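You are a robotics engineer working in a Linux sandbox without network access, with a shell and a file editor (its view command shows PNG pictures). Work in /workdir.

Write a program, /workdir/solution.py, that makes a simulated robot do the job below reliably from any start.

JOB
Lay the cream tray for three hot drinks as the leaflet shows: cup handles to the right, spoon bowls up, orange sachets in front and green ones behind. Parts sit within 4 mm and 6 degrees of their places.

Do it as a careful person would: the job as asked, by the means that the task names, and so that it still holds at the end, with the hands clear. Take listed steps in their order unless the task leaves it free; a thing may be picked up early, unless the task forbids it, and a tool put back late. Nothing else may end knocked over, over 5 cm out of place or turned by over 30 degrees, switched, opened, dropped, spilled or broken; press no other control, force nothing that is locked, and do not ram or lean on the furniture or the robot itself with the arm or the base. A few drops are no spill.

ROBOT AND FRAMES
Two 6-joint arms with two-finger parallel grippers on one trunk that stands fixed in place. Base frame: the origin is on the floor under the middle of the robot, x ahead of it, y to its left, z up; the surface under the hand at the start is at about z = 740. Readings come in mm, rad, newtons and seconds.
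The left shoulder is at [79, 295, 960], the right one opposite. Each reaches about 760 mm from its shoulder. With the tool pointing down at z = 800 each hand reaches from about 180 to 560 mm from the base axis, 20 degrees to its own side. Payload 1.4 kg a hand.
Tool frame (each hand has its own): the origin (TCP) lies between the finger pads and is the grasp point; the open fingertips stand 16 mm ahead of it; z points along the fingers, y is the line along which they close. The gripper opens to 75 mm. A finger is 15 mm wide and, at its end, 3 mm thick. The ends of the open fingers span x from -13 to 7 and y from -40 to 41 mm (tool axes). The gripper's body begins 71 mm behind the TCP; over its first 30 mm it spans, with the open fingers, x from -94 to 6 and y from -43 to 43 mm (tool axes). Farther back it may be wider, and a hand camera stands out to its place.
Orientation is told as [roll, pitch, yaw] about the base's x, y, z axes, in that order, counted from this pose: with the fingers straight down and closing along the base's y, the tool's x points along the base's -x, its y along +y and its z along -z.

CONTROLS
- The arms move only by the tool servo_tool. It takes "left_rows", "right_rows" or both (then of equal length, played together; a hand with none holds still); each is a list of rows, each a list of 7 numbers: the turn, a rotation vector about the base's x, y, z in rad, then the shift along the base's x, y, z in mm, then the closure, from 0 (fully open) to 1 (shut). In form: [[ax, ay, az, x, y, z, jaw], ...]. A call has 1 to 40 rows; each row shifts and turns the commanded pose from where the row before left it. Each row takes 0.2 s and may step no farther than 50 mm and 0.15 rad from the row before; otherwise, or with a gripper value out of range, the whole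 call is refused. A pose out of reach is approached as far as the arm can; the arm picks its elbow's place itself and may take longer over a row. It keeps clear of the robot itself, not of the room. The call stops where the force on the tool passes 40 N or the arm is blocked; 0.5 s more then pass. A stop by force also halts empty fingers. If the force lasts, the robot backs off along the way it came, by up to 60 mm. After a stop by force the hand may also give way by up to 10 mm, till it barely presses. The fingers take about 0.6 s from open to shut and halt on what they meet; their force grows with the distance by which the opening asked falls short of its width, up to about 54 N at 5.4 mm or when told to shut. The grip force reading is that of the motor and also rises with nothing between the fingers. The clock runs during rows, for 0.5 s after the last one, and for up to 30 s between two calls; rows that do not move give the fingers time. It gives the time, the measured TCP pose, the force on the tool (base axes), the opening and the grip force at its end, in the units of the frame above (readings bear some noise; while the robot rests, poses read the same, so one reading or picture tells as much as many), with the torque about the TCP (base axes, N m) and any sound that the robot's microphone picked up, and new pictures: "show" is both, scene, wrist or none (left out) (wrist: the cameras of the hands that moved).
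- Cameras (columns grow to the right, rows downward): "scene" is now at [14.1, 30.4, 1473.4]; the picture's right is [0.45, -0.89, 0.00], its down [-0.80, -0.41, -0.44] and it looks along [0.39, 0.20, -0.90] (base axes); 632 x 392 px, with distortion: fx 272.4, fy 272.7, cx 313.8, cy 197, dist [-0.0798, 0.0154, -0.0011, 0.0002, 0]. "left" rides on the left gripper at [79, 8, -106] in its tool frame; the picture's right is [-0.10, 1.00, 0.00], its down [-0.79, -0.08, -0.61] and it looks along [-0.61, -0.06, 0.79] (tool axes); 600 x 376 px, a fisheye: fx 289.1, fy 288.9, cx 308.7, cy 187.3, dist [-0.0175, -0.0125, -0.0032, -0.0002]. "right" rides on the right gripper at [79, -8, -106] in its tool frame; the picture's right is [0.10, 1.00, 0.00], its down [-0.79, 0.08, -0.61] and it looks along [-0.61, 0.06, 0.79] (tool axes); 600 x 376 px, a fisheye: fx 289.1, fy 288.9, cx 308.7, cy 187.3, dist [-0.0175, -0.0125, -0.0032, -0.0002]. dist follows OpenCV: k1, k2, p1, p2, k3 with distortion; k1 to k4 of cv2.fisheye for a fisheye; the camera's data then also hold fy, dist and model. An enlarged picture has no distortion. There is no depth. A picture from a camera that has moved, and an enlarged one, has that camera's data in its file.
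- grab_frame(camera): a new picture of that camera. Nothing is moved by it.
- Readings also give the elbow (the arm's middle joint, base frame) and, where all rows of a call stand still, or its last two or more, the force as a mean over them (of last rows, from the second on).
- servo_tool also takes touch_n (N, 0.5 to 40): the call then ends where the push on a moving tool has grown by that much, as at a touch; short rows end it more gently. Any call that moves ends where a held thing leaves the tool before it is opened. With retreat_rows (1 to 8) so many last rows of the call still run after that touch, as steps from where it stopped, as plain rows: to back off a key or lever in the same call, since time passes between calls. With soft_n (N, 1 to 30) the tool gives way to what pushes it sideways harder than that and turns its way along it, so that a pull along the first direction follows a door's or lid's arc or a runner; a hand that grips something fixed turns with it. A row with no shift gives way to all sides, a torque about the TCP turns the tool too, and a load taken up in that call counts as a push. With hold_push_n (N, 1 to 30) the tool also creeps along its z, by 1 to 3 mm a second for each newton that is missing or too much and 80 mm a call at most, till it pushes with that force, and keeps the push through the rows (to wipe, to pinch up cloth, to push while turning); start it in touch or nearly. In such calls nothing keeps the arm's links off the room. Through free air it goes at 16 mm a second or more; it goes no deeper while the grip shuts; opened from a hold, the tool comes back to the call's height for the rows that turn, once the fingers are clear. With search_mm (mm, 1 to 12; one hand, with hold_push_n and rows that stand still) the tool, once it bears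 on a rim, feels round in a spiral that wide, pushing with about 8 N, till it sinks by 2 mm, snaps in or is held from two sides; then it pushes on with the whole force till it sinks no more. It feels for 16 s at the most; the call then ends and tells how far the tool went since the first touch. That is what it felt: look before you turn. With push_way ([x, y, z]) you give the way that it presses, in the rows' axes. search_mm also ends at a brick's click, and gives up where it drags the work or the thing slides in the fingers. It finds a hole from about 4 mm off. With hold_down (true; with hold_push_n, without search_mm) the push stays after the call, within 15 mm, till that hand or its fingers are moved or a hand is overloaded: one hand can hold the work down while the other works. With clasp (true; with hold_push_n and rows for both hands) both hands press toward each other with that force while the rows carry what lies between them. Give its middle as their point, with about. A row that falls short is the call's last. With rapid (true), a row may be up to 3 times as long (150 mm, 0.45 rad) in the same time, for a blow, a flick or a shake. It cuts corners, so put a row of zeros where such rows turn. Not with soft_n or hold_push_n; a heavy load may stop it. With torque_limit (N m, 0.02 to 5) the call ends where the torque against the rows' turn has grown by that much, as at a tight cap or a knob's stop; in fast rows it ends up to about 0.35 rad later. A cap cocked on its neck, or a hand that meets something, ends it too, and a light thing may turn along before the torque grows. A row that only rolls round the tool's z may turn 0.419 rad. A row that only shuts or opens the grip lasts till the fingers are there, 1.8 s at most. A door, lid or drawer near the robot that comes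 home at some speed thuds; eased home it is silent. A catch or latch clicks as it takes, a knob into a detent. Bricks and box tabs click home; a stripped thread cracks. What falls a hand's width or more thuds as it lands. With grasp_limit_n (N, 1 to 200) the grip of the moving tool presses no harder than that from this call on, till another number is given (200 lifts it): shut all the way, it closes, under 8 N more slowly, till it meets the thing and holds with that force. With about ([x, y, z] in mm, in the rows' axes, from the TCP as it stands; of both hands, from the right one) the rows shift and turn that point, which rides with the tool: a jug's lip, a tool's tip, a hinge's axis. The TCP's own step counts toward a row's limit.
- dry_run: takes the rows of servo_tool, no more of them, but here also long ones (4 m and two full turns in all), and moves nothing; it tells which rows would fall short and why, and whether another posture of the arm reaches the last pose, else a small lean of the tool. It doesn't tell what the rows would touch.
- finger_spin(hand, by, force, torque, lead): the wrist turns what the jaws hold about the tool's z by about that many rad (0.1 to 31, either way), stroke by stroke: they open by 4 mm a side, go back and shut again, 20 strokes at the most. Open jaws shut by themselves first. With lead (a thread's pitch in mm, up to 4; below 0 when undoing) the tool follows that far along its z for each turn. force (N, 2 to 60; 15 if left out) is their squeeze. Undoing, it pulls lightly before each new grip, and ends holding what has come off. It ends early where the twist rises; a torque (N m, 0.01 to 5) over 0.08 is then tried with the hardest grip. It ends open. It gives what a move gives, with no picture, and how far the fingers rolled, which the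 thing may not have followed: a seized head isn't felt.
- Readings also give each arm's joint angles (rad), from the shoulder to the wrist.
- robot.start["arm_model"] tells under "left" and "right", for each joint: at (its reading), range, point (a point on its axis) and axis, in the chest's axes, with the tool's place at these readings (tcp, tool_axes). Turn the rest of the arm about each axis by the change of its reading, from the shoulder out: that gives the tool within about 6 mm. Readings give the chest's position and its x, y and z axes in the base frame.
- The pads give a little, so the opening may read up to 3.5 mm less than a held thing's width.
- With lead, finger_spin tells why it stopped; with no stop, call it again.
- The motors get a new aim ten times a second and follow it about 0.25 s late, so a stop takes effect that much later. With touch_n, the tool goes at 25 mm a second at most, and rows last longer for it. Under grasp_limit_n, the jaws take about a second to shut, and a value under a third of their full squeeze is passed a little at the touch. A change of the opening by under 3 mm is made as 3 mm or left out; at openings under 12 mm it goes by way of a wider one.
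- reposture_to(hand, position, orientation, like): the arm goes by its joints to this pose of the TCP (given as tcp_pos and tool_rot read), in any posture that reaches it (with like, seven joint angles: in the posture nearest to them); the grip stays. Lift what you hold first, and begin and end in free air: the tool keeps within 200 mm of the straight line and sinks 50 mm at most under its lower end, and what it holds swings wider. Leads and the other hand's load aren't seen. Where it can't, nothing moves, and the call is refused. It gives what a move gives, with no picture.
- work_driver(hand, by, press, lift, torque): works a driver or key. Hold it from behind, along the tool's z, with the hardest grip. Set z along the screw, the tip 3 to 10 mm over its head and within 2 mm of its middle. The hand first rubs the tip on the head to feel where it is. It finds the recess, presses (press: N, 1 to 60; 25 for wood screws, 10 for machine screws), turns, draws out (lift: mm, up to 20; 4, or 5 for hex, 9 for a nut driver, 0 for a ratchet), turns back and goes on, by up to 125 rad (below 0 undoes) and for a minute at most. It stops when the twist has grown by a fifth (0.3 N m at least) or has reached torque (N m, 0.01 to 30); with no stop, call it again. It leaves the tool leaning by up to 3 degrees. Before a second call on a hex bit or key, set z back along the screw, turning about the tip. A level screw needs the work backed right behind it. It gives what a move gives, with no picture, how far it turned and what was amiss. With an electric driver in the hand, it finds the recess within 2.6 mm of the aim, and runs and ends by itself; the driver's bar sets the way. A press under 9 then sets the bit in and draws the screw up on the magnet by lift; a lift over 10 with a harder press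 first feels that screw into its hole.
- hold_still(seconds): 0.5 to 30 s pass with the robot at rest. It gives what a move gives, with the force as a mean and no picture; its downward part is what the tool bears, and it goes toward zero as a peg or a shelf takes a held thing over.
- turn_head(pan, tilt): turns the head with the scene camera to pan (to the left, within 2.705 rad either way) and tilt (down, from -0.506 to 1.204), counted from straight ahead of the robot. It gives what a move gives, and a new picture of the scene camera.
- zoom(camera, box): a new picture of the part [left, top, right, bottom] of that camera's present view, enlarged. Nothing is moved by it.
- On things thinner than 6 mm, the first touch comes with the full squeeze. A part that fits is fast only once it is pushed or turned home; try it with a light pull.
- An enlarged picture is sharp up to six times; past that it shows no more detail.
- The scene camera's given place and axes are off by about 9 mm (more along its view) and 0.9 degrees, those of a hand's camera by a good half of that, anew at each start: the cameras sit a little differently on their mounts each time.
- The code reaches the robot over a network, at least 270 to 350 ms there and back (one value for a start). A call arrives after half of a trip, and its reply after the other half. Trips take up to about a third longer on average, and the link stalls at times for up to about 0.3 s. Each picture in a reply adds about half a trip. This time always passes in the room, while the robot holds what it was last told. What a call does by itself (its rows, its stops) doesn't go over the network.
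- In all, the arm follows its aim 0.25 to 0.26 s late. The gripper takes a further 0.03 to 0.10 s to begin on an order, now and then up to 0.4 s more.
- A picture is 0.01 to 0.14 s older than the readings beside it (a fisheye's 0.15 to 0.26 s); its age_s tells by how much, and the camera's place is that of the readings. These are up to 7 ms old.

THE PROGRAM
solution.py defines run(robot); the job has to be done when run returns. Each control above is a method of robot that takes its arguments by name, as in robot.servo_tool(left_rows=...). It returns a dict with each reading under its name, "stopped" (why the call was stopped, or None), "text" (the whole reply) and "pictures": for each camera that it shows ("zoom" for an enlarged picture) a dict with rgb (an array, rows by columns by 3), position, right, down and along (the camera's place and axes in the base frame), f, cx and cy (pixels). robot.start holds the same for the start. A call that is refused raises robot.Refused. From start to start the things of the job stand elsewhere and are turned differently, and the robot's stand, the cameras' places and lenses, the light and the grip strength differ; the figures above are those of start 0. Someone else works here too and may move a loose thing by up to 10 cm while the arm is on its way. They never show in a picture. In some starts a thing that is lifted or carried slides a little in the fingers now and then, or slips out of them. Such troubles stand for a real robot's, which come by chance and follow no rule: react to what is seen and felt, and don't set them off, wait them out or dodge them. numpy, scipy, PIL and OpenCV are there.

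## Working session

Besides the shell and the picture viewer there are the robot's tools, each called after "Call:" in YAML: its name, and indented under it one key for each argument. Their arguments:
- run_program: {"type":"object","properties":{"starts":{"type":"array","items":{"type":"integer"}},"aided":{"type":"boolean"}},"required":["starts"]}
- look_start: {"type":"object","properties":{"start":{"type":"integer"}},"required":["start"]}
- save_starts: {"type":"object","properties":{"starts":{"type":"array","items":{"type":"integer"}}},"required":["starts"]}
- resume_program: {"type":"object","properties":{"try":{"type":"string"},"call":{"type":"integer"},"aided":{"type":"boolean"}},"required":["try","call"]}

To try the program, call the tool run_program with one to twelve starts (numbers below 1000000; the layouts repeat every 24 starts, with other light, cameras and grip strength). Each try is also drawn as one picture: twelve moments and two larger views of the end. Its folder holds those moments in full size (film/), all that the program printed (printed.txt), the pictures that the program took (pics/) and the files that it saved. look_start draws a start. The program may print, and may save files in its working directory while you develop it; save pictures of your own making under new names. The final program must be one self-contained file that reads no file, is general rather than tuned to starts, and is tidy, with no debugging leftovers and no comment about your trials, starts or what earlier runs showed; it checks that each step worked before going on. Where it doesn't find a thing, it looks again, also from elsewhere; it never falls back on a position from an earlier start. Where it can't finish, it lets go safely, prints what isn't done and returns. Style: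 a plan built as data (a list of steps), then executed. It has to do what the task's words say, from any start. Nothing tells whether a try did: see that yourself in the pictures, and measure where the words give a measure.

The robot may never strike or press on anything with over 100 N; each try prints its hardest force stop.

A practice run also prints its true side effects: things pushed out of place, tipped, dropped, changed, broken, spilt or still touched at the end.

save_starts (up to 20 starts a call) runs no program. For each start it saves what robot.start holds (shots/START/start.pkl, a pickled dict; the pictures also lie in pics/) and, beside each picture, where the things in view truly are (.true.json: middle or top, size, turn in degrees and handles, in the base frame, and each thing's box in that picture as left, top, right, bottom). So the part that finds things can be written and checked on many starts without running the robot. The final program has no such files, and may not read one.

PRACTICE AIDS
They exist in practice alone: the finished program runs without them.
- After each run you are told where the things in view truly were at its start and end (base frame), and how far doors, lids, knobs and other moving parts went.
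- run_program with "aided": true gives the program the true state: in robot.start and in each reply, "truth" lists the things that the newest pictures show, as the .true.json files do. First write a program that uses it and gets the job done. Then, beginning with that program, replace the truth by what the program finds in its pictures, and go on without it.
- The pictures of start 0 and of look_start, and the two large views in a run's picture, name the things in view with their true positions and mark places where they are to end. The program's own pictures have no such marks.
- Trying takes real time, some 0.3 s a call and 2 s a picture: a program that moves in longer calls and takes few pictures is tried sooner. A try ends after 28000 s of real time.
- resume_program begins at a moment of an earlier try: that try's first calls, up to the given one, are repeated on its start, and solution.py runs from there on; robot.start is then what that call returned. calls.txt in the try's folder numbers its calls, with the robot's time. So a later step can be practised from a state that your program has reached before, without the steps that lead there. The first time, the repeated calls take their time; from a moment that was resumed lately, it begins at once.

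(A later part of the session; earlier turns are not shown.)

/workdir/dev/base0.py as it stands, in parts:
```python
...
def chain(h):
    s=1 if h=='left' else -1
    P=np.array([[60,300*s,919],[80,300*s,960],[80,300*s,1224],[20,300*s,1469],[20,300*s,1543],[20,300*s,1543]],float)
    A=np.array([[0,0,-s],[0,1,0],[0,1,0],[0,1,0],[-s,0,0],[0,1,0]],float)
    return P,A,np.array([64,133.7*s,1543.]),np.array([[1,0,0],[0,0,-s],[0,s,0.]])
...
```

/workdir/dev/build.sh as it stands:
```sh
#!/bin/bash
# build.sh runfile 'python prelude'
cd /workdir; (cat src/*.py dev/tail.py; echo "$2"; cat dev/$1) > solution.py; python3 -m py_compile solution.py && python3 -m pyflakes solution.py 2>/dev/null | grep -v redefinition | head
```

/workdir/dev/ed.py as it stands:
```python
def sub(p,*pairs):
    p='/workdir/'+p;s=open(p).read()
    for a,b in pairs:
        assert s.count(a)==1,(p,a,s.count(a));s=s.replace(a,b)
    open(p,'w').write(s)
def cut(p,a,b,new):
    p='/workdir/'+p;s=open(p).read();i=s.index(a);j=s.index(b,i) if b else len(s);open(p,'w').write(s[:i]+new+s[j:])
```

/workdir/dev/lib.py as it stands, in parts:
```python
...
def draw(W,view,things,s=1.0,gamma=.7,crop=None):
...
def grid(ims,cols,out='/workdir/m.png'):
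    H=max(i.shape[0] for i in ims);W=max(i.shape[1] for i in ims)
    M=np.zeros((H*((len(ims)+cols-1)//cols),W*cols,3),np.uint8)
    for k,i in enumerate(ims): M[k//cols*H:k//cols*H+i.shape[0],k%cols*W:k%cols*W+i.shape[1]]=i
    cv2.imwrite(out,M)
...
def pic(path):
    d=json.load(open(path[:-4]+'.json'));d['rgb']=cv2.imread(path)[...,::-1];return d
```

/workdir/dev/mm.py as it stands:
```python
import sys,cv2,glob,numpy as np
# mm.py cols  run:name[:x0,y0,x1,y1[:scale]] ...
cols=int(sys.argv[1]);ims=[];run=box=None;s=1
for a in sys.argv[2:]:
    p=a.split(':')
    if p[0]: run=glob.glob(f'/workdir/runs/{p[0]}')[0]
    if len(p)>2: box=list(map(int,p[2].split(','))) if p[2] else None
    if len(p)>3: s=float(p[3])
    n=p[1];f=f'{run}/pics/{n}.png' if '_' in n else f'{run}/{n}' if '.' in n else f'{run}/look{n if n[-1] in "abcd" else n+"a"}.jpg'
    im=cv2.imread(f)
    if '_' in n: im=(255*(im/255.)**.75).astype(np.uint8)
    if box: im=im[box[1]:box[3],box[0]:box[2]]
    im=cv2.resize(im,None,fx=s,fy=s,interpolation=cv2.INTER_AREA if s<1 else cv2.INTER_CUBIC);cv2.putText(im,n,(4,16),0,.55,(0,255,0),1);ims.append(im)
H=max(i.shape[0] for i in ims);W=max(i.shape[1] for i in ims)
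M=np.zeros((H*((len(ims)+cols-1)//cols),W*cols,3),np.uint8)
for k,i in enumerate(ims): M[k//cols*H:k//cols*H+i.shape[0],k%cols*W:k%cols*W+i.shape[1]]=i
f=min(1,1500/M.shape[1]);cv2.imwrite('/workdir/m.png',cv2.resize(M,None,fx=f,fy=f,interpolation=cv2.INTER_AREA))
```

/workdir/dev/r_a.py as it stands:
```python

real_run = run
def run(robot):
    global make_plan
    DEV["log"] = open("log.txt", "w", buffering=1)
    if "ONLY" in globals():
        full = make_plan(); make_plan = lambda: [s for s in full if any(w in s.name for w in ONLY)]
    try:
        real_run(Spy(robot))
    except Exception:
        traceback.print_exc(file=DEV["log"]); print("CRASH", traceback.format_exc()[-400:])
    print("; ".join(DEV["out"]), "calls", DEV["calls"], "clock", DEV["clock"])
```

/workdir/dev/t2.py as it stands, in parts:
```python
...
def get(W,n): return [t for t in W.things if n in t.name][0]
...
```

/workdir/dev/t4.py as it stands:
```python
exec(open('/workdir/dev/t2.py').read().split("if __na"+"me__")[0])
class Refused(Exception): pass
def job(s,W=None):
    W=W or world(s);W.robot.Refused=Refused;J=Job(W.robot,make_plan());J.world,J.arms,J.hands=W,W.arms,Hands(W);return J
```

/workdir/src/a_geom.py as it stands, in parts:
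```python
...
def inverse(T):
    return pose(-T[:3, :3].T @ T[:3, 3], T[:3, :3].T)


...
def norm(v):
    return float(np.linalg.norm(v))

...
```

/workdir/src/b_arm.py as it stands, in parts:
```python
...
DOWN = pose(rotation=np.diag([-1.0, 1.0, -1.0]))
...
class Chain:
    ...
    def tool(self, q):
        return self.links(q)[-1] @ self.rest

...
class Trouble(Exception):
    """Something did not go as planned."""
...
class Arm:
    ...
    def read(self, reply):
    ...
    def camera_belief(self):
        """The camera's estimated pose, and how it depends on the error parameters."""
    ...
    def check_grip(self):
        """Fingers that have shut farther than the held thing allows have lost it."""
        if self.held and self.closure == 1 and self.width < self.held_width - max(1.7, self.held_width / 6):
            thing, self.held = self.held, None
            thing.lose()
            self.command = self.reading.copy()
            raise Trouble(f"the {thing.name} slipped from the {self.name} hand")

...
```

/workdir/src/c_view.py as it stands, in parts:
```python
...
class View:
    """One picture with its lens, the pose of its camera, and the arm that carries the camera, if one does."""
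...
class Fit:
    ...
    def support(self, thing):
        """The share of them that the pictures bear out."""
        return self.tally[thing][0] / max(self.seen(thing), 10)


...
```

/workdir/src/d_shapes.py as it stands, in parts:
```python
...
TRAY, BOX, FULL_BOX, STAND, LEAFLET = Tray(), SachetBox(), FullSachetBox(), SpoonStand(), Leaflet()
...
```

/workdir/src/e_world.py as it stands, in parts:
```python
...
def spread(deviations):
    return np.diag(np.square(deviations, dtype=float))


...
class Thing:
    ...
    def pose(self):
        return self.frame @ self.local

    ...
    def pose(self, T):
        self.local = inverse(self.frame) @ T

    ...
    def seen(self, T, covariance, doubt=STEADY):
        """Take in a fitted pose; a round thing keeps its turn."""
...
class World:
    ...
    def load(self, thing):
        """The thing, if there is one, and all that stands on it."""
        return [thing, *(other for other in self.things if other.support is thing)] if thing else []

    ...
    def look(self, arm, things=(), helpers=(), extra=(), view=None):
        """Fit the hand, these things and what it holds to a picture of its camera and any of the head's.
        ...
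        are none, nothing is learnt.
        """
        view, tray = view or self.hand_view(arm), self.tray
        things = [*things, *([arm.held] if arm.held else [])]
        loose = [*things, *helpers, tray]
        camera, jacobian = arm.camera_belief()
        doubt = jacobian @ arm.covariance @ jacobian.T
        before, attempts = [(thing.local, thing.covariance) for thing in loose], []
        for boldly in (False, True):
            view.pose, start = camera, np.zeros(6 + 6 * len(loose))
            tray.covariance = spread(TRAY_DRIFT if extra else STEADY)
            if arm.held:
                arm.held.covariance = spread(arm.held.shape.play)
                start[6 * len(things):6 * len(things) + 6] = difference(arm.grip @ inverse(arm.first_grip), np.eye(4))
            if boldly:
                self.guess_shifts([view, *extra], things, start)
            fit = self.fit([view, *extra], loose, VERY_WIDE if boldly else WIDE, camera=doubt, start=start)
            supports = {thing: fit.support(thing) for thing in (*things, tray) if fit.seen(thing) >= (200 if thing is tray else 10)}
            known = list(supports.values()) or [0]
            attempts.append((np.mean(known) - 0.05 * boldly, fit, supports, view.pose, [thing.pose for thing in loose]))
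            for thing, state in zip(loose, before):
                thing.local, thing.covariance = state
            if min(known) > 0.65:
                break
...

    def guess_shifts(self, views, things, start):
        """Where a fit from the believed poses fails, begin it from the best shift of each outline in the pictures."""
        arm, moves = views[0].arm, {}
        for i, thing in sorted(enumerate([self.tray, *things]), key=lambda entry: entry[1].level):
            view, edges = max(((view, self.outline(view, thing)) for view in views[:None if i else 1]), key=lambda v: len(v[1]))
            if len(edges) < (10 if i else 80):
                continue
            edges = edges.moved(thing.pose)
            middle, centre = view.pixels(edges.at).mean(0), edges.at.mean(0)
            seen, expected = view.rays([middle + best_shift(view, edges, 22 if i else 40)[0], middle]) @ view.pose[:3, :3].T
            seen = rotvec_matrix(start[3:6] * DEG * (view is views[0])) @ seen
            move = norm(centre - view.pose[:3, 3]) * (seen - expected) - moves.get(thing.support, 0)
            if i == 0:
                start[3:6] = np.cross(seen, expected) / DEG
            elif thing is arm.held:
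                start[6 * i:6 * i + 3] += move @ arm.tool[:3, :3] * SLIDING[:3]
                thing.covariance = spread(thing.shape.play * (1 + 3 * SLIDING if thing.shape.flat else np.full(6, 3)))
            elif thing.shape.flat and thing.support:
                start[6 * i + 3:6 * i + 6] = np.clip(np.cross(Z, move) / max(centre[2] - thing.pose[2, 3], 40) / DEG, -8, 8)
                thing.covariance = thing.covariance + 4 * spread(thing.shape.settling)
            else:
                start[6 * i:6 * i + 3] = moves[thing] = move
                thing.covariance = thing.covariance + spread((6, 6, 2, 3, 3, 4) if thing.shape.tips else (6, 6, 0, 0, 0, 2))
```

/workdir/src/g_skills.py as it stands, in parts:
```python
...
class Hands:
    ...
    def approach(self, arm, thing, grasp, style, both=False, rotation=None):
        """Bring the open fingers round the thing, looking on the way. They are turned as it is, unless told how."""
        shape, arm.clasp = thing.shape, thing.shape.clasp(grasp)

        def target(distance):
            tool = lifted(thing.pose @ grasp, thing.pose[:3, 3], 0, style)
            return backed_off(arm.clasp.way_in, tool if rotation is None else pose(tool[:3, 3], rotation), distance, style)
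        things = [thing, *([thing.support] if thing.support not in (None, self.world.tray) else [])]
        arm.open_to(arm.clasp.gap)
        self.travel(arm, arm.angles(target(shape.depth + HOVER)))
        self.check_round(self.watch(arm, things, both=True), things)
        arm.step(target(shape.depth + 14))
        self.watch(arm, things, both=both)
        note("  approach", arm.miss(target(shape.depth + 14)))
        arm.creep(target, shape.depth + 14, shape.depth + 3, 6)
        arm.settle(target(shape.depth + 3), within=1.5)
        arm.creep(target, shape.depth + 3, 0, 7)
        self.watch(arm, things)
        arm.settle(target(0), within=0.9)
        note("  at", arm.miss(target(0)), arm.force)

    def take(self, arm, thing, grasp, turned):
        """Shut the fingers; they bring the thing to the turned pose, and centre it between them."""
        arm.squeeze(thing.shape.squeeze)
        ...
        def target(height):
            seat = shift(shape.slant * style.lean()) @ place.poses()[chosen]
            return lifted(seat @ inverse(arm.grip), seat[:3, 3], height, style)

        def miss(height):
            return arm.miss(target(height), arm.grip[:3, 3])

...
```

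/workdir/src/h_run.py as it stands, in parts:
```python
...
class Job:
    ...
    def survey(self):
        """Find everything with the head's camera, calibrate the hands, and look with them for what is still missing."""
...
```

```bash
cd /workdir; ls runs/038_start152/pics | grep -E "^1(3[3-9]|4[0-9])" | tr '\n' ' '; cat dev/lib.py | head -40; cat > dev/l1.py <<'EOF'
exec(open('/workdir/dev/t4.py').read())
run='038_start152';W=load(run+'/survey.pkl',152%24);D=pickle.load(open(f'/workdir/runs/{run}/survey.pkl','rb'))
F=np.load(f'/workdir/runs/{run}/forces.npy');arm=W.arms[1];W.whites[arm]=D['whites']['right'];t=get(W,'yellow jar')
print('jar',t.pose[:3,3],np.sqrt(np.diag(t.covariance)))
def note(*w):
    if w[0]=='look': print(w[4],w[2].x[:12].round(1),round(w[2].support(t),2),w[2].seen(t))
ims=[]
for call,z in ((137,138),(140,None),(146,None)):
    for r in F[(F[:,0]<=call)&(F[:,0]>getattr(arm,'n',133))&(F[:,1]==0)]:
        q=r[2:9];T=arm.chain.tool(np.delete(q,2))
        arm.read({'right_tool_rot':Rotation.from_matrix((T@inverse(DOWN))[:3,:3]).as_euler('xyz'),'right_tcp_pos':T[:3,3],'right_grip_width':18,'right_wrist_force':[0,0,0],'right_joint angles':q})
    arm.n=call
    C,J=arm.camera_belief();print('cam sd',np.sqrt(np.diag(J@arm.covariance@J.T)).round(2))
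    v=View(pic(f'/workdir/runs/{run}/pics/{call}_right.png'),arm.tool@arm.mount,arm)
    ex=[View(pic(f'/workdir/runs/{run}/pics/{z}_zoom.png'),W.scene.pose)] if z else []
    others=[x for x in W.things if x not in (t,W.tray) and x.shape is not LEAFLET];h=sorted((x for x in others if norm(x.middle-t.middle)<170),key=lambda x:norm(x.middle-t.middle))[:5]
    print(W.look(arm,[t],h,ex,v),t.pose[:3,3])
    ims.append(draw(W,v,[t],3,crop=(t.middle,70)))
grid(ims,3)
EOF
python3 dev/l1.py
```

```text
133_zoom.json 133_zoom.png 139_left.json 139_left.png 140_zoom.json 140_zoom.png import pickle,glob,os,sys,time
os.environ.setdefault('OMP_NUM_THREADS','1');os.environ.setdefault('OPENBLAS_NUM_THREADS','1')
for f in sorted(glob.glob('/workdir/src/*.py')): exec(compile(open(f).read(),f,'exec'))
exec(open('/workdir/dev/fake.py').read())
np.set_printoptions(precision=2,suppress=True,linewidth=170)
def draw(W,view,things,s=1.0,gamma=.7,crop=None):
    im=cv2.resize((255*(view.rgb[...,::-1]/255)**gamma).astype(np.uint8),None,fx=s,fy=s,interpolation=cv2.INTER_CUBIC)
    for t in things:
        e=W.outline(view,t)
        if len(e)==0: continue
        uv,n=edge_pixels(view,e.moved(t.pose));gap,st=find_edges(view,uv,n,e.kind,1.5)
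        for u,g,k in zip(uv,gap,st): cv2.circle(im,tuple(np.round(((u+.5)*s-.5)*16).astype(int)),16,(255,0,255) if abs(g)<1 and k>.02 else (0,255,255),-1,cv2.LINE_AA,4)
    if crop is not None:
        c=(view.pixels(crop[0])*s).astype(int);r=crop[1];im=np.pad(im,((r,r),(r,r),(0,0)));c=np.clip(c,0,[im.shape[1]-2*r,im.shape[0]-2*r]);im=im[c[1]:c[1]+2*r,c[0]:c[0]+2*r]
    return im
def grid(ims,cols,out='/workdir/m.png'):
    H=max(i.shape[0] for i in ims);W=max(i.shape[1] for i in ims)
    M=np.zeros((H*((len(ims)+cols-1)//cols),W*cols,3),np.uint8)
    for k,i in enumerate(ims): M[k//cols*H:k//cols*H+i.shape[0],k%cols*W:k%cols*W+i.shape[1]]=i
    cv2.imwrite(out,M)
import json
def pic(path):
    d=json.load(open(path[:-4]+'.json'));d['rgb']=cv2.imread(path)[...,::-1];return d
jar [ 446.79 -409.29  741.6 ] [2.98 3.03 3.13 0.35 0.34 8.28]
cam sd [3.36 2.65 3.24 0.56 0.42 0.23]Traceback (most recent call last):
  File "/workdir/dev/l1.py", line 14, in <module>
    v=View(pic(f'/workdir/runs/{run}/pics/{call}_right.png'),arm.tool@arm.mount,arm)
           ~~~^^^^^^^^^^^^^^^^^^^^^^^^^^^^^^^^^^^^^^^^^^^^^^
  File "<string>", line 23, in pic
FileNotFoundError: [Errno 2] No such file or directory: '/workdir/runs/038_start152/pics/137_right.json'
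```

```bash
cd /workdir; ls runs/038_start152/pics/*.png | xargs -n1 basename | sed -n '38,70p' | tr '\n' ' '; sed -n '133,140p' runs/038_start152/calls.txt
```

```text
067_zoom.png 068_zoom.png 072_left.png 073_zoom.png 074_zoom.png 076_left.png 083_left.png 091_left.png 104_zoom.png 105_zoom.png 106_zoom.png 108_zoom.png 110_left.png 112_zoom.png 113_zoom.png 115_left.png 122_left.png 129_left.png 131_left.png 132_zoom.png 133_zoom.png 139_left.png 140_zoom.png 151_left.png 159_left.png 160_zoom.png 163_zoom.png 164_zoom.png 165_zoom.png 168_right.png 169_zoom.png 170_zoom.png 172_right.png 133 267.7 s zoom
134 271.0 s servo_tool
135 274.9 s servo_tool
136 275.9 s servo_tool
137 276.4 s zoom
138 277.4 s zoom
139 279.8 s servo_tool
140 280.8 s servo_tool
```

```bash
cd /workdir; ls runs/038_start152/pics/*.png | xargs -n1 basename | sed -n '70,74p' | tr '\n' ' '; sed -i 's/for call,z in ((137,138),(140,None),(146,None)):/for call,p,z in ((137,168,169),(140,172,None),(146,179,None)):/; s/{call}_right.png/{p}_right.png/' dev/l1.py; python3 dev/l1.py
```

```text
172_right.png 179_right.png 190_right.png 203_zoom.png 204_zoom.png jar [ 446.79 -409.29  741.6 ] [2.98 3.03 3.13 0.35 0.34 8.28]
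cam sd [3.36 2.65 3.24 0.56 0.42 0.23]
1 [-4.6 -1.4  0.2 -0.  -0.  -0.1  3.7 -3.8 -5.5 -0.1 -0.  -0.2] 0.73 205.0
[] [ 450.48 -412.98  736.12]
cam sd [1.27 1.36 1.49 0.42 0.29 0.2 ]
2 [ 0.1  0.2  0.3  0.  -0.  -0.   0.  -0.2 -0.1 -0.   0.  -0.1] 0.51 97.0
[] [ 450.49 -413.14  736.  ]
cam sd [1.07 1.31 1.19 0.4  0.29 0.2 ]
2 [ 0.2 -0.2 -1.5 -0.   0.1  0.1  2.4  4.   5.8 -0.6  0.1  0. ] 0.84 94.0
[] [ 452.9  -408.91  741.82]
```

```bash
cd /workdir; cat > dev/e.py <<'EOF'
exec(open('ed.py').read())
sub('src/e_world.py',
("""        for boldly in (False, True):
            view.pose""","""        for farther in (None, 0, -9, 9)[:4 if any(not (thing.support or thing is arm.held) for thing in things) else 2]:
            boldly = farther is not None
            view.pose"""),
("self.guess_shifts([view, *extra], things, start)", "self.guess_shifts([view, *extra], things, farther, start)"),
("def guess_shifts(self, views, things, start):", "def guess_shifts(self, views, things, farther, start):"),
("""                start[6 * i:6 * i + 3] = moves[thing] = move
                thing.covariance = thing.covariance + spread((6, 6, 2, 3, 3, 4) if""",
"""                start[6 * i:6 * i + 3] = moves[thing] = move + farther * seen * (not thing.support)
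                thing.covariance = thing.covariance + spread((6, 6, 4, 3, 3, 4) if"""),
)
sub('src/b_arm.py',
("""        \"\"\"Fingers that have shut farther than the held thing allows have lost it.\"\"\"
        if self.held and self.closure == 1 and self.width < self.held_width - max(1.7, self.held_width / 6):""",
"""        \"\"\"Fingers that have shut much farther than the held thing allowed have lost it.\"\"\"
        if self.held and self.closure == 1 and self.width < max(0.8 * self.held_width - 4, 0.3 * self.held_width):"""))
sub('src/g_skills.py',
("""        note("  at", arm.miss(target(0)), arm.force)
""","""        note("  at", arm.miss(target(0)), arm.force)
        if norm(arm.miss(target(0))[:3]) > 2.5 and norm(arm.force) > 12:
            raise Trouble(f"the {arm.name} hand bears on something at the {thing.name}")
"""))
EOF
cd dev; python3 e.py; cd ..; python3 dev/l1.py; grep -h -B3 "slipped" runs/0[23]*/log.txt | grep -E "width|slipped" | head -0; grep -h "arm stopped" runs/0[123]*/log.txt | cut -c1-150 | sed 's/call.*//' | sort | uniq -c | sort -rn | head
```

```text
jar [ 446.79 -409.29  741.6 ] [2.98 3.03 3.13 0.35 0.34 8.28]
cam sd [3.36 2.65 3.24 0.56 0.42 0.23]
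1 [-4.6 -1.4  0.2 -0.  -0.  -0.1  3.7 -3.8 -5.5 -0.1 -0.  -0.2] 0.73 205.0
[] [ 450.48 -412.98  736.12]
cam sd [1.27 1.36 1.49 0.42 0.29 0.2 ]
2 [ 0.3 -0.3 -0.9 -0.   0.   0.   2.6  2.5  8.  -0.3 -0.1  0. ] 0.86 95.0
[] [ 453.01 -410.36  744.11]
cam sd [1.25 1.34 1.37 0.41 0.3  0.2 ]
1 [-0.5 -0.8  1.   0.1 -0.1 -0.  -0.3  1.2 -0.5  0.2  0.  -0. ] 0.85 95.0
[] [ 452.77 -409.25  743.62]
      1 TROUBLE Trouble('the left arm stopped: stopped in row 5 (left hand): the force on the tool passed its limit at 40 N (the readings are from after the s
      1 TROUBLE Trouble('the left arm stopped: row 11 (row 11: joint 4, 6 at its end (1 is at the shoulder); short by 6.0 mm and 0.035 rad)') 
      1 TROUBLE Trouble("the left arm stopped: row 2 (row 2: the arm would meet the robot's body; short by 4.0 mm and 0.0 rad)") 
      1 TROUBLE Trouble("the left arm stopped: row 1 (row 1: the arm can't take that pose from this posture; short by 0.0 mm and 0.087 rad)") 
      1 TROUBLE Trouble("the left arm stopped: row 1 (row 1: the arm can't take that pose from this posture; short by 0.0 mm and 0.07 rad)") 
```

```bash
cd /workdir; cat > dev/e.py <<'EOF'
exec(open('ed.py').read())
sub('src/b_arm.py',
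("""            thing, self.held = self.held, None
""","""            note("  lost at", self.width, self.held_width)
            thing, self.held = self.held, None
"""))
EOF
cd dev; python3 e.py; cd ..; dev/build.sh r_a.py 'ONLY=("holder","spoon");DROP={"holder":(1,),"spoon":(4,)}'
```

```text
(no output)
```

Call:
run_program:
  starts: [156,161,165,170]
  aided: true

```text
start 156: the program ran to its end; ended at 1963 s after 927 calls; force stops 0; side effects: none; picture: runs/039_start156/film.png
truly, at the start (base frame, mm): cream guest tray middle [470.0, 170.0, 768.0], turned -90.0 degrees; red saucer middle [432.0, 674.0, 750.0], turned -14.0 degrees; red cup middle [416.0, -95.0, 775.0], turned 60.0 degrees; green saucer middle [708.0, 490.0, 750.0], turned -84.0 degrees; green cup middle [330.0, -225.0, 775.0], turned -36.0 degrees; blue saucer middle [364.0, 454.0, 759.0], turned 68.0 degrees; blue cup middle [317.0, -100.0, 775.0], turned 10.0 degrees; small mesh holder middle [620.0, 695.0, 776.0], turned 16.0 degrees; little spoon middle [493.0, -262.0, 814.0], turned -90.0 degrees; little spoon middle [535.0, -262.0, 814.0], turned -90.0 degrees; little spoon middle [577.0, -262.0, 814.0], turned -90.0 degrees; green sachet middle [548.0, -177.0, 794.0], turned -90.0 degrees; green sachet middle [521.0, -107.0, 794.0], turned -90.0 degrees; purple sachet middle [575.0, -107.0, 794.0], turned -90.0 degrees; purple sachet middle [521.0, -177.0, 794.0], turned -90.0 degrees; orange sachet middle [575.0, -177.0, 794.0], turned -90.0 degrees
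truly, at the end (base frame, mm): cream guest tray middle [470.0, 170.0, 768.0], turned -90.0 degrees; red saucer middle [432.0, 674.0, 750.0], turned -14.0 degrees; red cup middle [416.0, -95.0, 775.0], turned 60.0 degrees; green saucer middle [708.0, 490.0, 750.0], turned -84.0 degrees; green cup middle [330.0, -225.0, 775.0], turned -36.0 degrees; blue saucer middle [364.0, 454.0, 759.0], turned 68.0 degrees; blue cup middle [317.0, -100.0, 775.0], turned 10.0 degrees; small mesh holder middle [543.0, 321.0, 789.0], turned 21.0 degrees; little spoon middle [628.0, 282.0, 746.0], turned -170.0 degrees; little spoon middle [537.0, 342.0, 818.0], turned -18.0 degrees; little spoon middle [560.0, 318.0, 818.0], turned -101.0 degrees; green sachet middle [548.0, -177.0, 794.0], turned -90.0 degrees; green sachet middle [521.0, -107.0, 794.0], turned -90.0 degrees; purple sachet middle [575.0, -107.0, 794.0], turned -90.0 degrees; purple sachet middle [521.0, -177.0, 794.0], turned -90.0 degrees; orange sachet middle [575.0, -177.0, 794.0], turned -90.0 degrees
Not done: holder on the tray
Not done: spoon on the holder
Not done: spoon on the holder
Not done: spoon on the holder
<the holder slipped from the left hand>; <FOUND holder True>; hhol 1.0/0.1; <the spoon slipped from the left hand>; <FOUND spoon True>; sspo 2.2/2.1; <the left hand did not get the spoon>; sspo 3.0/2.4; <the left hand did not get the spoon>; <the left hand did not get the spoon>; <the left hand did not get the spoon>; <the left hand did not get the spoon>; <the left hand did not get the spoon>; <the left hand did not get the spoon>; <the left hand did not get the spoon>; <the left hand did not get the spoon>; sspo 2.5/2.0; <the spoon is not where it should be>; hhol 1.4/1.6; <the left arm stopped: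 stopped in row 2 (left hand): the held thing left the tool; the commanded pose is now the measured one> calls 927 clock 1953.3

start 161: the program ran to its end; ended at 3519 s after 1675 calls; force stops 0; side effects: none; picture: runs/039_start161/film.png
truly, at the start (base frame, mm): cream guest tray middle [420.0, 270.0, 768.0], turned -90.0 degrees; red saucer middle [365.0, 715.0, 759.0], turned 119.0 degrees; red cup middle [366.0, 5.0, 775.0], turned 60.0 degrees; green saucer middle [569.0, 580.0, 757.0], turned -16.0 degrees; green cup middle [266.0, -118.0, 775.0], turned -15.0 degrees; blue saucer middle [265.0, 555.0, 759.0], turned -90.0 degrees; blue cup middle [267.0, 0.0, 775.0], turned 10.0 degrees; small mesh holder middle [501.0, 717.0, 785.0], turned -171.0 degrees; little spoon middle [443.0, -162.0, 814.0], turned -90.0 degrees; little spoon middle [485.0, -162.0, 814.0], turned -90.0 degrees; little spoon middle [527.0, -162.0, 814.0], turned -90.0 degrees; green sachet middle [498.0, -77.0, 794.0], turned -90.0 degrees; green sachet middle [471.0, -7.0, 794.0], turned -90.0 degrees; purple sachet middle [525.0, -7.0, 794.0], turned -90.0 degrees; purple sachet middle [471.0, -77.0, 794.0], turned -90.0 degrees; orange sachet middle [525.0, -77.0, 794.0], turned -90.0 degrees
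truly, at the end (base frame, mm): cream guest tray middle [420.0, 270.0, 768.0], turned -90.0 degrees; red saucer middle [365.0, 715.0, 759.0], turned 119.0 degrees; red cup middle [366.0, 5.0, 775.0], turned 60.0 degrees; green saucer middle [571.0, 580.0, 757.0], turned -15.0 degrees; green cup middle [266.0, -118.0, 775.0], turned -15.0 degrees; blue saucer middle [265.0, 555.0, 759.0], turned -90.0 degrees; blue cup middle [267.0, 0.0, 775.0], turned 10.0 degrees; small mesh holder middle [493.0, 420.0, 789.0], turned 149.0 degrees; little spoon middle [574.0, 443.0, 742.0], turned 2.0 degrees; little spoon middle [512.0, 419.0, 818.0], turned -93.0 degrees; little spoon middle [482.0, 436.0, 818.0], turned 25.0 degrees; green sachet middle [498.0, -77.0, 794.0], turned -90.0 degrees; green sachet middle [471.0, -7.0, 794.0], turned -90.0 degrees; purple sachet middle [525.0, -7.0, 794.0], turned -90.0 degrees; purple sachet middle [471.0, -77.0, 794.0], turned -90.0 degrees; orange sachet middle [525.0, -77.0, 794.0], turned -90.0 degrees
Not done: spoon on the holder
<the holder is not where it should be>; <the holder is not where it should be>; <the left arm stopped: row 4 (row 4: the arm is stretched; short by 12.0 mm and 0.035 rad)>; <the holder is not where it should be>; <MOVED holder >; <FOUND holder True>; hhol 0.7/0.1; <the spoon slipped from the left hand>; <FOUND spoon True>; sspo 1.0/1.1; sspo 1.1/1.7; <the left hand did not get the spoon>; <the left hand did not get the spoon>; <the left hand did not get the spoon>; <the left hand did not get the spoon>; <the left hand did not get the spoon>; <the left hand did not get the spoon>; <the left hand did not get the spoon>; <the left hand did not get the spoon>; <the left hand did not get the spoon>; sspo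 0.7/1.2; sspo 0.6/1.5; sspo 0.1/1.0; sspo 1.4/1.9; hhol 0.3/0.7; hhol 0.4/0.1; <the left hand did not get the spoon>; <the left hand did not get the spoon>; <the left hand did not get the spoon>; hhol 1.0/0.4; sspo 0.2/0.8; <the left hand did not get the spoon>; <the left hand did not get the spoon>; <the left hand did not get the spoon>; sspo 0.2/0.4; sspo 2.7/2.2; <the left hand did not get the spoon>; <the left hand did not get the spoon>; sspo 0.1/0.6; <the left hand did not get the spoon> calls 1675 clock 3511.9

start 165: the program ran to its end; ended at 528 s after 233 calls; force stops 0; side effects: none; picture: runs/039_start165/film.png
truly, at the start (base frame, mm): cream guest tray middle [420.0, 270.0, 768.0], turned -90.0 degrees; red saucer middle [360.0, 665.0, 759.0], turned -90.0 degrees; red cup middle [366.0, 5.0, 775.0], turned 60.0 degrees; green saucer middle [485.0, 560.0, 759.0], turned -90.0 degrees; green cup middle [266.0, -118.0, 775.0], turned -15.0 degrees; blue saucer middle [265.0, 555.0, 759.0], turned -90.0 degrees; blue cup middle [267.0, 0.0, 775.0], turned 10.0 degrees; small mesh holder middle [726.0, 599.0, 776.0], turned 44.0 degrees; little spoon middle [444.0, -162.0, 814.0], turned -90.0 degrees; little spoon middle [486.0, -162.0, 814.0], turned -90.0 degrees; little spoon middle [528.0, -162.0, 814.0], turned -90.0 degrees; green sachet middle [498.0, -77.0, 794.0], turned -90.0 degrees; green sachet middle [471.0, -7.0, 794.0], turned -90.0 degrees; purple sachet middle [525.0, -7.0, 794.0], turned -90.0 degrees; purple sachet middle [471.0, -77.0, 794.0], turned -90.0 degrees; orange sachet middle [525.0, -77.0, 794.0], turned -90.0 degrees
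truly, at the end (base frame, mm): cream guest tray middle [420.0, 270.0, 768.0], turned -90.0 degrees; red saucer middle [360.0, 665.0, 759.0], turned -90.0 degrees; red cup middle [366.0, 5.0, 775.0], turned 60.0 degrees; green saucer middle [485.0, 560.0, 759.0], turned -90.0 degrees; green cup middle [266.0, -118.0, 775.0], turned -15.0 degrees; blue saucer middle [265.0, 555.0, 759.0], turned -90.0 degrees; blue cup middle [267.0, 0.0, 775.0], turned 10.0 degrees; small mesh holder middle [493.0, 419.0, 789.0], turned 31.0 degrees; little spoon middle [595.0, 344.0, 742.0], turned -178.0 degrees; little spoon middle [486.0, -162.0, 814.0], turned -90.0 degrees; little spoon middle [528.0, -162.0, 814.0], turned -90.0 degrees; green sachet middle [498.0, -77.0, 794.0], turned -90.0 degrees; green sachet middle [471.0, -7.0, 794.0], turned -90.0 degrees; purple sachet middle [525.0, -7.0, 794.0], turned -90.0 degrees; purple sachet middle [471.0, -77.0, 794.0], turned -90.0 degrees; orange sachet middle [525.0, -77.0, 794.0], turned -90.0 degrees
Not done: spoon on the holder
Not done: spoon on the holder
Not done: spoon on the holder
<the holder slipped from the left hand>; <FOUND holder True>; hhol 1.2/0.2; <the spoon slipped from the left hand>; <FOUND spoon True>; <there is no way to bring the spoon to its place>; <there is no way to bring the spoon to its place> calls 233 clock 527.1

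start 170: the program ran to its end; ended at 1028 s after 467 calls; force stops 0; side effects: none; picture: runs/039_start170/film.png
truly, at the start (base frame, mm): cream guest tray middle [420.0, 220.0, 768.0], turned -90.0 degrees; red saucer middle [360.0, 615.0, 759.0], turned -90.0 degrees; red cup middle [366.0, -45.0, 775.0], turned 60.0 degrees; green saucer middle [551.0, 527.0, 759.0], turned -91.0 degrees; green cup middle [279.0, -177.0, 775.0], turned -128.0 degrees; blue saucer middle [265.0, 505.0, 759.0], turned -90.0 degrees; blue cup middle [267.0, -50.0, 775.0], turned 10.0 degrees; small mesh holder middle [494.0, 659.0, 785.0], turned 171.0 degrees; little spoon middle [443.0, -212.0, 814.0], turned -90.0 degrees; little spoon middle [485.0, -212.0, 814.0], turned -90.0 degrees; little spoon middle [527.0, -212.0, 814.0], turned -90.0 degrees; green sachet middle [498.0, -127.0, 794.0], turned -90.0 degrees; green sachet middle [471.0, -57.0, 794.0], turned -90.0 degrees; purple sachet middle [525.0, -57.0, 794.0], turned -90.0 degrees; purple sachet middle [471.0, -127.0, 794.0], turned -90.0 degrees; orange sachet middle [525.0, -127.0, 794.0], turned -90.0 degrees
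truly, at the end (base frame, mm): cream guest tray middle [420.0, 219.0, 768.0], turned -90.0 degrees; red saucer middle [360.0, 615.0, 759.0], turned -90.0 degrees; red cup middle [366.0, -45.0, 775.0], turned 60.0 degrees; green saucer middle [551.0, 527.0, 759.0], turned -91.0 degrees; green cup middle [279.0, -177.0, 775.0], turned -128.0 degrees; blue saucer middle [265.0, 505.0, 759.0], turned -90.0 degrees; blue cup middle [267.0, -50.0, 775.0], turned 10.0 degrees; small mesh holder middle [494.0, 368.0, 789.0], turned 150.0 degrees; little spoon middle [594.0, 290.0, 742.0], turned -14.0 degrees; little spoon middle [486.0, -212.0, 814.0], turned -90.0 degrees; little spoon middle [528.0, -212.0, 814.0], turned -90.0 degrees; green sachet middle [498.0, -127.0, 794.0], turned -90.0 degrees; green sachet middle [471.0, -57.0, 794.0], turned -90.0 degrees; purple sachet middle [525.0, -57.0, 794.0], turned -90.0 degrees; purple sachet middle [471.0, -127.0, 794.0], turned -90.0 degrees; orange sachet middle [525.0, -127.0, 794.0], turned -90.0 degrees
Not done: spoon on the holder
Not done: spoon on the holder
Not done: spoon on the holder
<the holder slipped from the left hand>; <FOUND holder True>; <the left hand bears on something at the holder>; <FOUND holder True>; <the left hand did not get the holder>; <FOUND holder True>; hhol 0.6/0.1; <the spoon slipped from the left hand>; <FOUND spoon True>; <there is no way to bring the spoon to its place>; <the left hand bears on something at the spoon>; <FOUND spoon True>; <the left hand bears on something at the spoon>; <FOUND spoon True>; <the left hand did not get the spoon>; <FOUND spoon True>; <the left hand did not get the spoon>; <FOUND spoon True> calls 467 clock 1016.0
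```

```bash
cd /workdir; f=runs/039_start156/log.txt; n=$(grep -n "INJECTED DROP spoon" $f | cut -d: -f1); sed -n "$n,+9p" $f | cut -c1-150; m=$(grep -n "did not get" $f | head -1 | cut -d: -f1); sed -n "$((m-16)),$((m+8))p" $f | cut -c1-190; grep -E "pressed|  width" $f | tail -22 | tr '\n' ';' | cut -c1-900
```

```text
INJECTED DROP spoon 6
  SOUND 198 heard: thud
  lost at 0.0 4.5
TROUBLE Trouble('the spoon slipped from the left hand') call 198 carry_out:2647 put:2321 travel:2116 swing:360 follow:354 play_rows:332 check_grip:318
doubts
  sought at spoon [557.2 315.0 756.6] 0.67
  sought at spoon [525.7 299.0 756.6] 0.88
  sought at spoon [529.3 332.2 756.6] 0.72
  sought at spoon [556.7 315.2 756.6] 0.69
  sought at spoon [526.3 299.7 756.6] 0.86
placed spoon 2.2/2.1 mine 89.5 150.0 68.5 0.8 1.9 TRUE 89.0 150.0 69.0 2.0 3.0
L046! c303 cam[0.2 -0.4 0.0 -0.0 -0.0 -0.0] tray 0.95/177
L047 c306 cam[-0.3 0.3 -0.1 0.1 0.0 0.0] tray 0.87/371
measure L048 holder 0.72/481 mine 72.6 150.0 40.6 -0.2 0.0 TRUE 72.0 150.0 40.0 120.0 0.0
measure L048 spoon 0.76/107 mine 61.7 130.0 67.6 9.6 2.6 TRUE 89.0 150.0 69.0 2.0 3.0
measure L048 spoon 0.93/98 mine 89.0 149.6 68.7 2.7 1.9 TRUE 89.0 150.0 69.0 2.0 3.0
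doubts
===== spoon 1 call 311 clock 622.7 cpu 87
route spoon 8.6 left True False
L049 c314 cam[-0.1 -0.6 -0.3 -0.1 -0.0 -0.0] sspo 0.76/78 [0.0 0.0 -0.0 0.3 0.3 -0.1] hhol 0.84/300 [0.0 0.2 -0.0 0.0 -0.0 -0.5] tray 0.93/578
doubts
L050! c317 cam[-0.2 0.3 0.1 0.0 0.0 -0.0] sspo 0.81/31 [-1.1 0.4 0.0 -1.1 -3.6 -1.6] hhol 0.73/168 [2.1 0.4 -1.5 -0.7 -2.2 -0.1] tray 0.84/165
  approach [-12.6   4.0  -0.4  -1.8  -6.3  -1.9]
L051 c325 cam[0.6 -0.2 -0.4 0.0 -0.1 -0.0] sspo 0.67/46 [-0.4 -0.0 -0.0 0.0 0.3 -0.2] hhol 0.78/157 [-0.7 -0.4 0.6 0.0 0.1 2.1] tray 0.85/158
  at [-0.2 -0.2 -0.1 -2.2 -5.0 -0.4] [-0.9  0.7 -1.3]
  width 0.0
TROUBLE Trouble('the left hand did not get the spoon') call 330 carry_out:2646 pick:2247 take:2229
L052! c341 cam[-0.1 0.1 -0.0 0.0 0.0 -0.0] tray 0.98/165
L053 c344 cam[-0.2 0.4 -0.0 -0.0 -0.0 0.0] tray 0.87/366
measure L054 holder 0.71/473 mine 72.9 150.1 40.1 0.1 0.0 TRUE 72.0 150.0 40.0 120.0 0.0
measure L054 spoon 0.75/101 mine 60.4 132.0 67.0 18.9 1.8 TRUE 89.0 150.0 69.0 2.0 3.0
measure L054 spoon 0.69/93 mine 88.7 149.2 68.9 0.4 3.3 TRUE 89.0 150.0 69.0 2.0 3.0
doubts
===== spoon 3 call 349 clock 703.6 cpu 98
route spoon 3.8 left True False
  width 3.5;  width 3.5;  width 2.9;  width 4.5;  width 2.9;  width 4.5;  width 0.0;  width 21.7;  width 0.0;  width 0.0;  width 0.0;  width 0.0;  width 0.0;  width 0.0;  width 0.0;  width 0.0;  width 2.9;  width 21.7;  width 71.0;
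```

```bash
cd /workdir; f=runs/039_start161/log.txt;  m=$(grep -n "=====" $f | head -1 | cut -d: -f1); sed -n "$m,+52p" $f | grep -v doubts | cut -c1-170
```

```text
===== holder 1 call 48 clock 115.6 cpu 33
route holder 2.6 left True False
L010 c52 cam[1.1 -1.4 -2.9 -0.5 0.0 -0.0] hhol 0.91/337 [-0.1 -0.1 0.2 -0.0 0.1 0.4] tray 1.00/23
L011 c55 cam[-0.3 0.5 -0.6 -0.0 -0.0 0.0] hhol 0.90/157 [0.0 -0.5 0.4 -0.0 0.0 -0.1] tray 0.40/4
  approach [ 1.3 -0.4  4.1  0.3 -0.3 -0.1]
L012 c61 cam[0.0 0.1 0.3 -0.0 -0.0 -0.0] hhol 0.89/142 [-0.1 0.0 -0.3 0.0 0.0 0.1] tray 0.30/3
  at [-0.3  0.1 -0.9  0.1  0.0  0.1] [-0.3  0.3 -0.1]
  width 3.3
L013 c67 cam[-0.4 -0.2 -0.3 -0.1 0.1 -0.0] hhol 0.83/128 [-0.9 0.1 0.6 -0.5 -0.1 1.5] tray 0.30/3
  put cost 1.32 [1.3]
INJECTED DROP holder 3
L014! c70 cam[0.0 -0.2 0.2 -0.0 -0.0 0.0] hhol 0.34/209 [1.8 0.9 -4.1 -2.7 0.1 1.1] tray 0.85/80
TROUBLE Trouble('the holder is not where it should be') call 70 carry_out:2647 put:2322 watch:2296 watch:2186
  put cost 1.32 [1.3]
L015! c82 cam[0.2 -0.1 0.1 -0.0 -0.0 0.0] hhol 0.30/204 [3.4 -0.5 -2.2 -2.4 2.3 0.6] tray 0.83/69
TROUBLE again Trouble('the holder is not where it should be') call 82 attempt:2662 put:2322 watch:2296 watch:2186
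  put cost 1.32 [1.3]
TROUBLE again Trouble('the left arm stopped: row 4 (row 4: the arm is stretched; short by 12.0 mm and 0.035 rad)') call 90 attempt:2662 put:2321 travel:2116 swing:360 fol
  put cost 1.32 [1.3]
L016! c96 cam[-0.4 -0.0 0.3 -0.0 0.0 -0.0] hhol 0.15/216 [-0.8 0.0 -0.5 -0.2 -0.4 0.5] tray 1.00/12
  lower 35.0 [ 6.3  5.7  9.5  1.6 -1.7 -0.2] [ 2.9  1.9 -0.3]
L017! c103 cam[0.5 0.1 0.4 -0.0 -0.1 -0.0] hhol 0.26/197 [-5.1 -1.7 0.8 2.7 -2.9 0.3] tray 1.00/14
  lower 7.0 [-1.2 -1.3 -4.5 -0.3  0.5 -0.2] [-0.2  0.3  0.5]
  at rim [-0.5  0.0  0.2 -0.4  0.6 -0.1]
L018! c110 cam[-0.2 0.5 0.0 0.0 -0.0 0.0] hhol 0.30/108 [-6.1 0.3 -4.2 0.6 -0.0 1.4] tray 0.00/0
L019! c111 cam[-0.1 0.4 0.0 0.0 0.0 -0.0] hhol 0.29/155 [-7.9 -0.5 -2.0 1.9 -0.5 2.6] tray 1.00/24
  lower 0 [-0.1  0.1  0.5 -0.4  0.6 -0.1] [ 0.1 -0.5  1.1]
  released 24.0
L020! c119 cam[-0.2 0.0 0.3 -0.0 -0.0 -0.0] hhol 0.34/325 [5.0 -10.0 2.5 -1.4 0.3 0.5] tray 1.00/24
TROUBLE again Trouble('the holder is not where it should be') call 119 attempt:2662 put:2334 leave:2365 watch:2186
measure L021 holder 0.24/188 mine 80.9 446.1 36.0 53.7 0.7 TRUE 86.0 403.0 36.0 -87.0 0.0
MOVED holder 0.24
sighting holder [513.9 668.3 746.0] 0.0 0.94
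FOUND holder True [512.4 666.6 749.7] 0.0 [507.9 710.3 749.0]
===== holder 2 call 133 clock 244.7 cpu 47
route holder 1.6 left True False
L022 c136 cam[1.1 -1.1 -0.0 -0.2 -0.2 -0.0] hhol 0.94/308 [0.0 0.0 -0.1 -0.0 0.2 0.7] tray 0.93/54
L023 c139 cam[-0.8 0.5 -0.4 0.0 0.0 0.0] hhol 0.89/183 [0.5 -0.5 0.2 -0.0 -0.0 -0.6] tray 0.00/0
  approach [ 1.2 -0.6  4.6  0.2 -0.3 -0.7]
L024 c145 cam[-0.0 0.4 0.2 -0.0 -0.0 -0.0] hhol 0.89/160 [-0.1 -0.1 -0.2 0.0 0.0 0.3] tray 0.00/0
  at [-0.6 -0.4  0.5 -0.1  0.1 -0.3] [ 0.4 -0.2  0.5]
  width 2.6
L025 c153 cam[0.1 -0.4 -0.2 -0.1 -0.0 -0.0] hhol 0.83/148 [-1.1 0.2 -0.3 -0.2 -0.2 -1.1] tray 0.00/0
  put cost 0.74 [0.7]
L026 c156 cam[0.1 0.3 0.2 -0.0 -0.0 0.0] hhol 0.87/332 [-1.3 0.3 -0.0 -0.2 0.0 -1.5] tray 0.96/483
  lower 35.0 [ 9.4  1.2  7.8  1.4 -2.3 -2.2] [ 2.3  1.1 -2.0]
L027 c163 cam[0.2 -0.4 -0.3 -0.0 -0.0 0.0] hhol 0.86/340 [0.2 -0.1 0.0 -0.2 -0.1 -0.4] tray 0.94/490
```

```bash
cd /workdir; f=runs/039_start170/log.txt; n=$(grep -n "INJECTED DROP spoon" $f | cut -d: -f1); sed -n "$n,+62p" $f | grep -v -E "doubts|sought" | cut -c1-170; grep -E "measure.*spoon|route" runs/039_start165/log.txt | tail -4;  python3 dev/mm.py 4 039_start156:048a 039_start156:048b 039_start156:048c 039_start156:051a
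```

```text
INJECTED DROP spoon 4
  lost at 0.0 4.6
TROUBLE Trouble('the spoon slipped from the left hand') call 252 carry_out:2647 put:2321 travel:2116 swing:360 follow:354 play_rows:332 check_grip:318
sighting spoon [566.9 345.8 756.0] 90.0 0.65
sighting spoon [556.6 314.8 756.0] 90.0 0.41
sighting spoon [476.9 265.3 756.0] 90.0 0.79
FOUND spoon True [477.2 264.9 755.9] 91.41 [528.3 284.2 856.9]
===== spoon 2 call 267 clock 535.9 cpu 100
L039 c269 cam[0.2 -0.4 -0.5 -0.0 -0.1 0.1] tray 0.86/243
L040 c272 cam[-0.1 -0.1 0.3 -0.0 -0.0 0.0] tray 0.92/368
measure L041 spoon 0.61/120 mine 120.5 91.5 -3.3 47.5 92.8 TRUE 155.0 76.0 -7.0 85.0 89.0
sighting spoon [566.7 345.7 756.0] 90.0 0.74
TROUBLE again Trouble('there is no way to bring the spoon to its place') call 278 attempt:2662 carry_out:2636 next_move:2629
===== spoon 6 call 280 clock 596.8 cpu 110
L042 c282 cam[0.1 -0.5 -0.4 -0.0 -0.1 0.0] tray 0.87/253
L043 c285 cam[0.2 -0.1 0.3 0.0 -0.1 0.0] tray 0.94/340
measure L044 spoon 0.66/149 mine 145.3 77.9 -8.3 76.0 90.5 TRUE 155.0 76.0 -7.0 85.0 89.0
route spoon 26.9 left False True
L045 c291 cam[0.3 -0.0 -0.1 -0.0 -0.1 0.0] sspo 0.67/69 [-0.1 0.1 -0.0 -0.0 0.4 0.2] tray 0.86/570
L046!!! c294 cam[0.0 0.2 -0.0 0.0 0.0 0.0] sspo 0.59/51 [0.0 0.0 0.0 0.1 0.2 0.3] tray 0.70/136
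  approach [ 1.0 -0.7  0.3  0.2 -0.6 -0.2]
L047 c301 cam[-0.5 -0.6 0.3 0.0 -0.0 -0.0] sspo 0.71/51 [-0.2 0.1 0.1 -0.0 0.1 -0.2] tray 0.68/106
  at [ 1.5  1.3 -3.1  1.2 -1.3 -0.2] [-3.7 -3.0 21.6]
TROUBLE Trouble('the left hand bears on something at the spoon') call 305 carry_out:2646 pick:2243 approach:2222
sighting spoon [564.8 342.3 756.0] 90.0 0.67
sighting spoon [558.5 315.3 756.0] 90.0 0.76
FOUND spoon True [549.0 319.5 755.2] 90.78 [566.1 356.6 741.2]
===== spoon 7 call 325 clock 684.8 cpu 128
L048 c327 cam[-0.2 -0.1 -0.4 0.0 -0.0 0.0] tray 0.89/280
L049 c330 cam[0.0 0.2 0.0 0.0 -0.1 -0.0] tray 0.92/354
measure L050 spoon 0.60/153 mine 145.7 50.1 -11.3 82.8 88.7 TRUE 155.0 76.0 -7.0 85.0 89.0
route spoon 30.6 left False True
L051! c336 cam[-0.3 -1.1 0.1 0.0 -0.1 -0.1] sspo 0.60/57 [-0.3 0.0 0.3 0.1 0.1 -0.9] tray 0.90/706
L052!!! c339 cam[-0.2 0.4 -0.0 0.0 -0.0 -0.0] sspo 0.56/52 [-0.3 -0.0 0.1 -0.2 -0.1 -0.8] tray 0.84/224
  approach [-1.3 -1.1  1.0 -0.2  0.0  0.1]
L053 c350 cam[-0.2 -0.2 1.0 0.1 -0.0 0.0] sspo 0.76/50 [-0.1 -0.0 0.0 0.1 -0.3 -0.3] tray 0.66/173
  at [ 1.6 -1.4 -3.0 -1.1 -0.8 -0.0] [-2.7  1.7 28.5]
TROUBLE Trouble('the left hand bears on something at the spoon') call 354 carry_out:2646 pick:2243 approach:2222
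sighting spoon [566.8 346.8 756.0] 90.0 0.8
FOUND spoon True [555.7 348.6 755.0] 88.77 [560.1 329.1 736.8]
===== spoon 8 call 374 clock 800.7 cpu 148
L054 c376 cam[0.1 -0.1 -0.3 0.0 -0.0 0.0] tray 0.88/251
L055 c379 cam[0.0 0.3 -0.1 0.0 -0.0 0.0] tray 0.90/336
measure L056 spoon 0.60/185 mine 146.3 71.6 -4.9 -97.7 91.0 TRUE 155.0 76.0 -7.0 85.0 89.0
route spoon 27.4 left False True
L057!!! c385 cam[-0.1 -0.8 -0.4 -0.0 -0.1 0.0] sspo 0.64/98 [-0.3 0.0 0.2 0.1 -0.1 -0.0] tray 0.87/608
L058 c388 cam[-0.1 -0.3 -0.1 0.0 -0.0 -0.0] sspo 0.66/58 [-0.0 0.1 0.0 -0.0 0.3 -0.1] tray 0.70/160
  approach [ 1.2  0.3  2.2  0.1 -0.3  0.4]
L059!!! c395 cam[0.1 0.0 0.1 0.0 0.0 0.0] sspo 0.62/55 [2.9 -1.7 1.4 0.2 0.1 4.1] tray 0.75/126
  at [ 2.8 -0.4 -0.1  0.1 -1.4 -0.2] [-4.8  0.1  7.2]
  pressed [ 3.1 -0.9  1.1  0.4 -1.3  3.9] [ 0.0 -0.6 17.8]
  width 0.0
route holder 7.6 left True False
route spoon 14.0 right True True
measure L034 spoon 0.78/255 mine 177.3 74.4 -9.5 -85.7 87.4 TRUE 175.0 74.0 -7.0 -88.0 90.0
measure L037 spoon 0.72/261 mine 176.7 74.1 -9.1 91.9 92.4 TRUE 175.0 74.0 -7.0 -88.0 90.0
```

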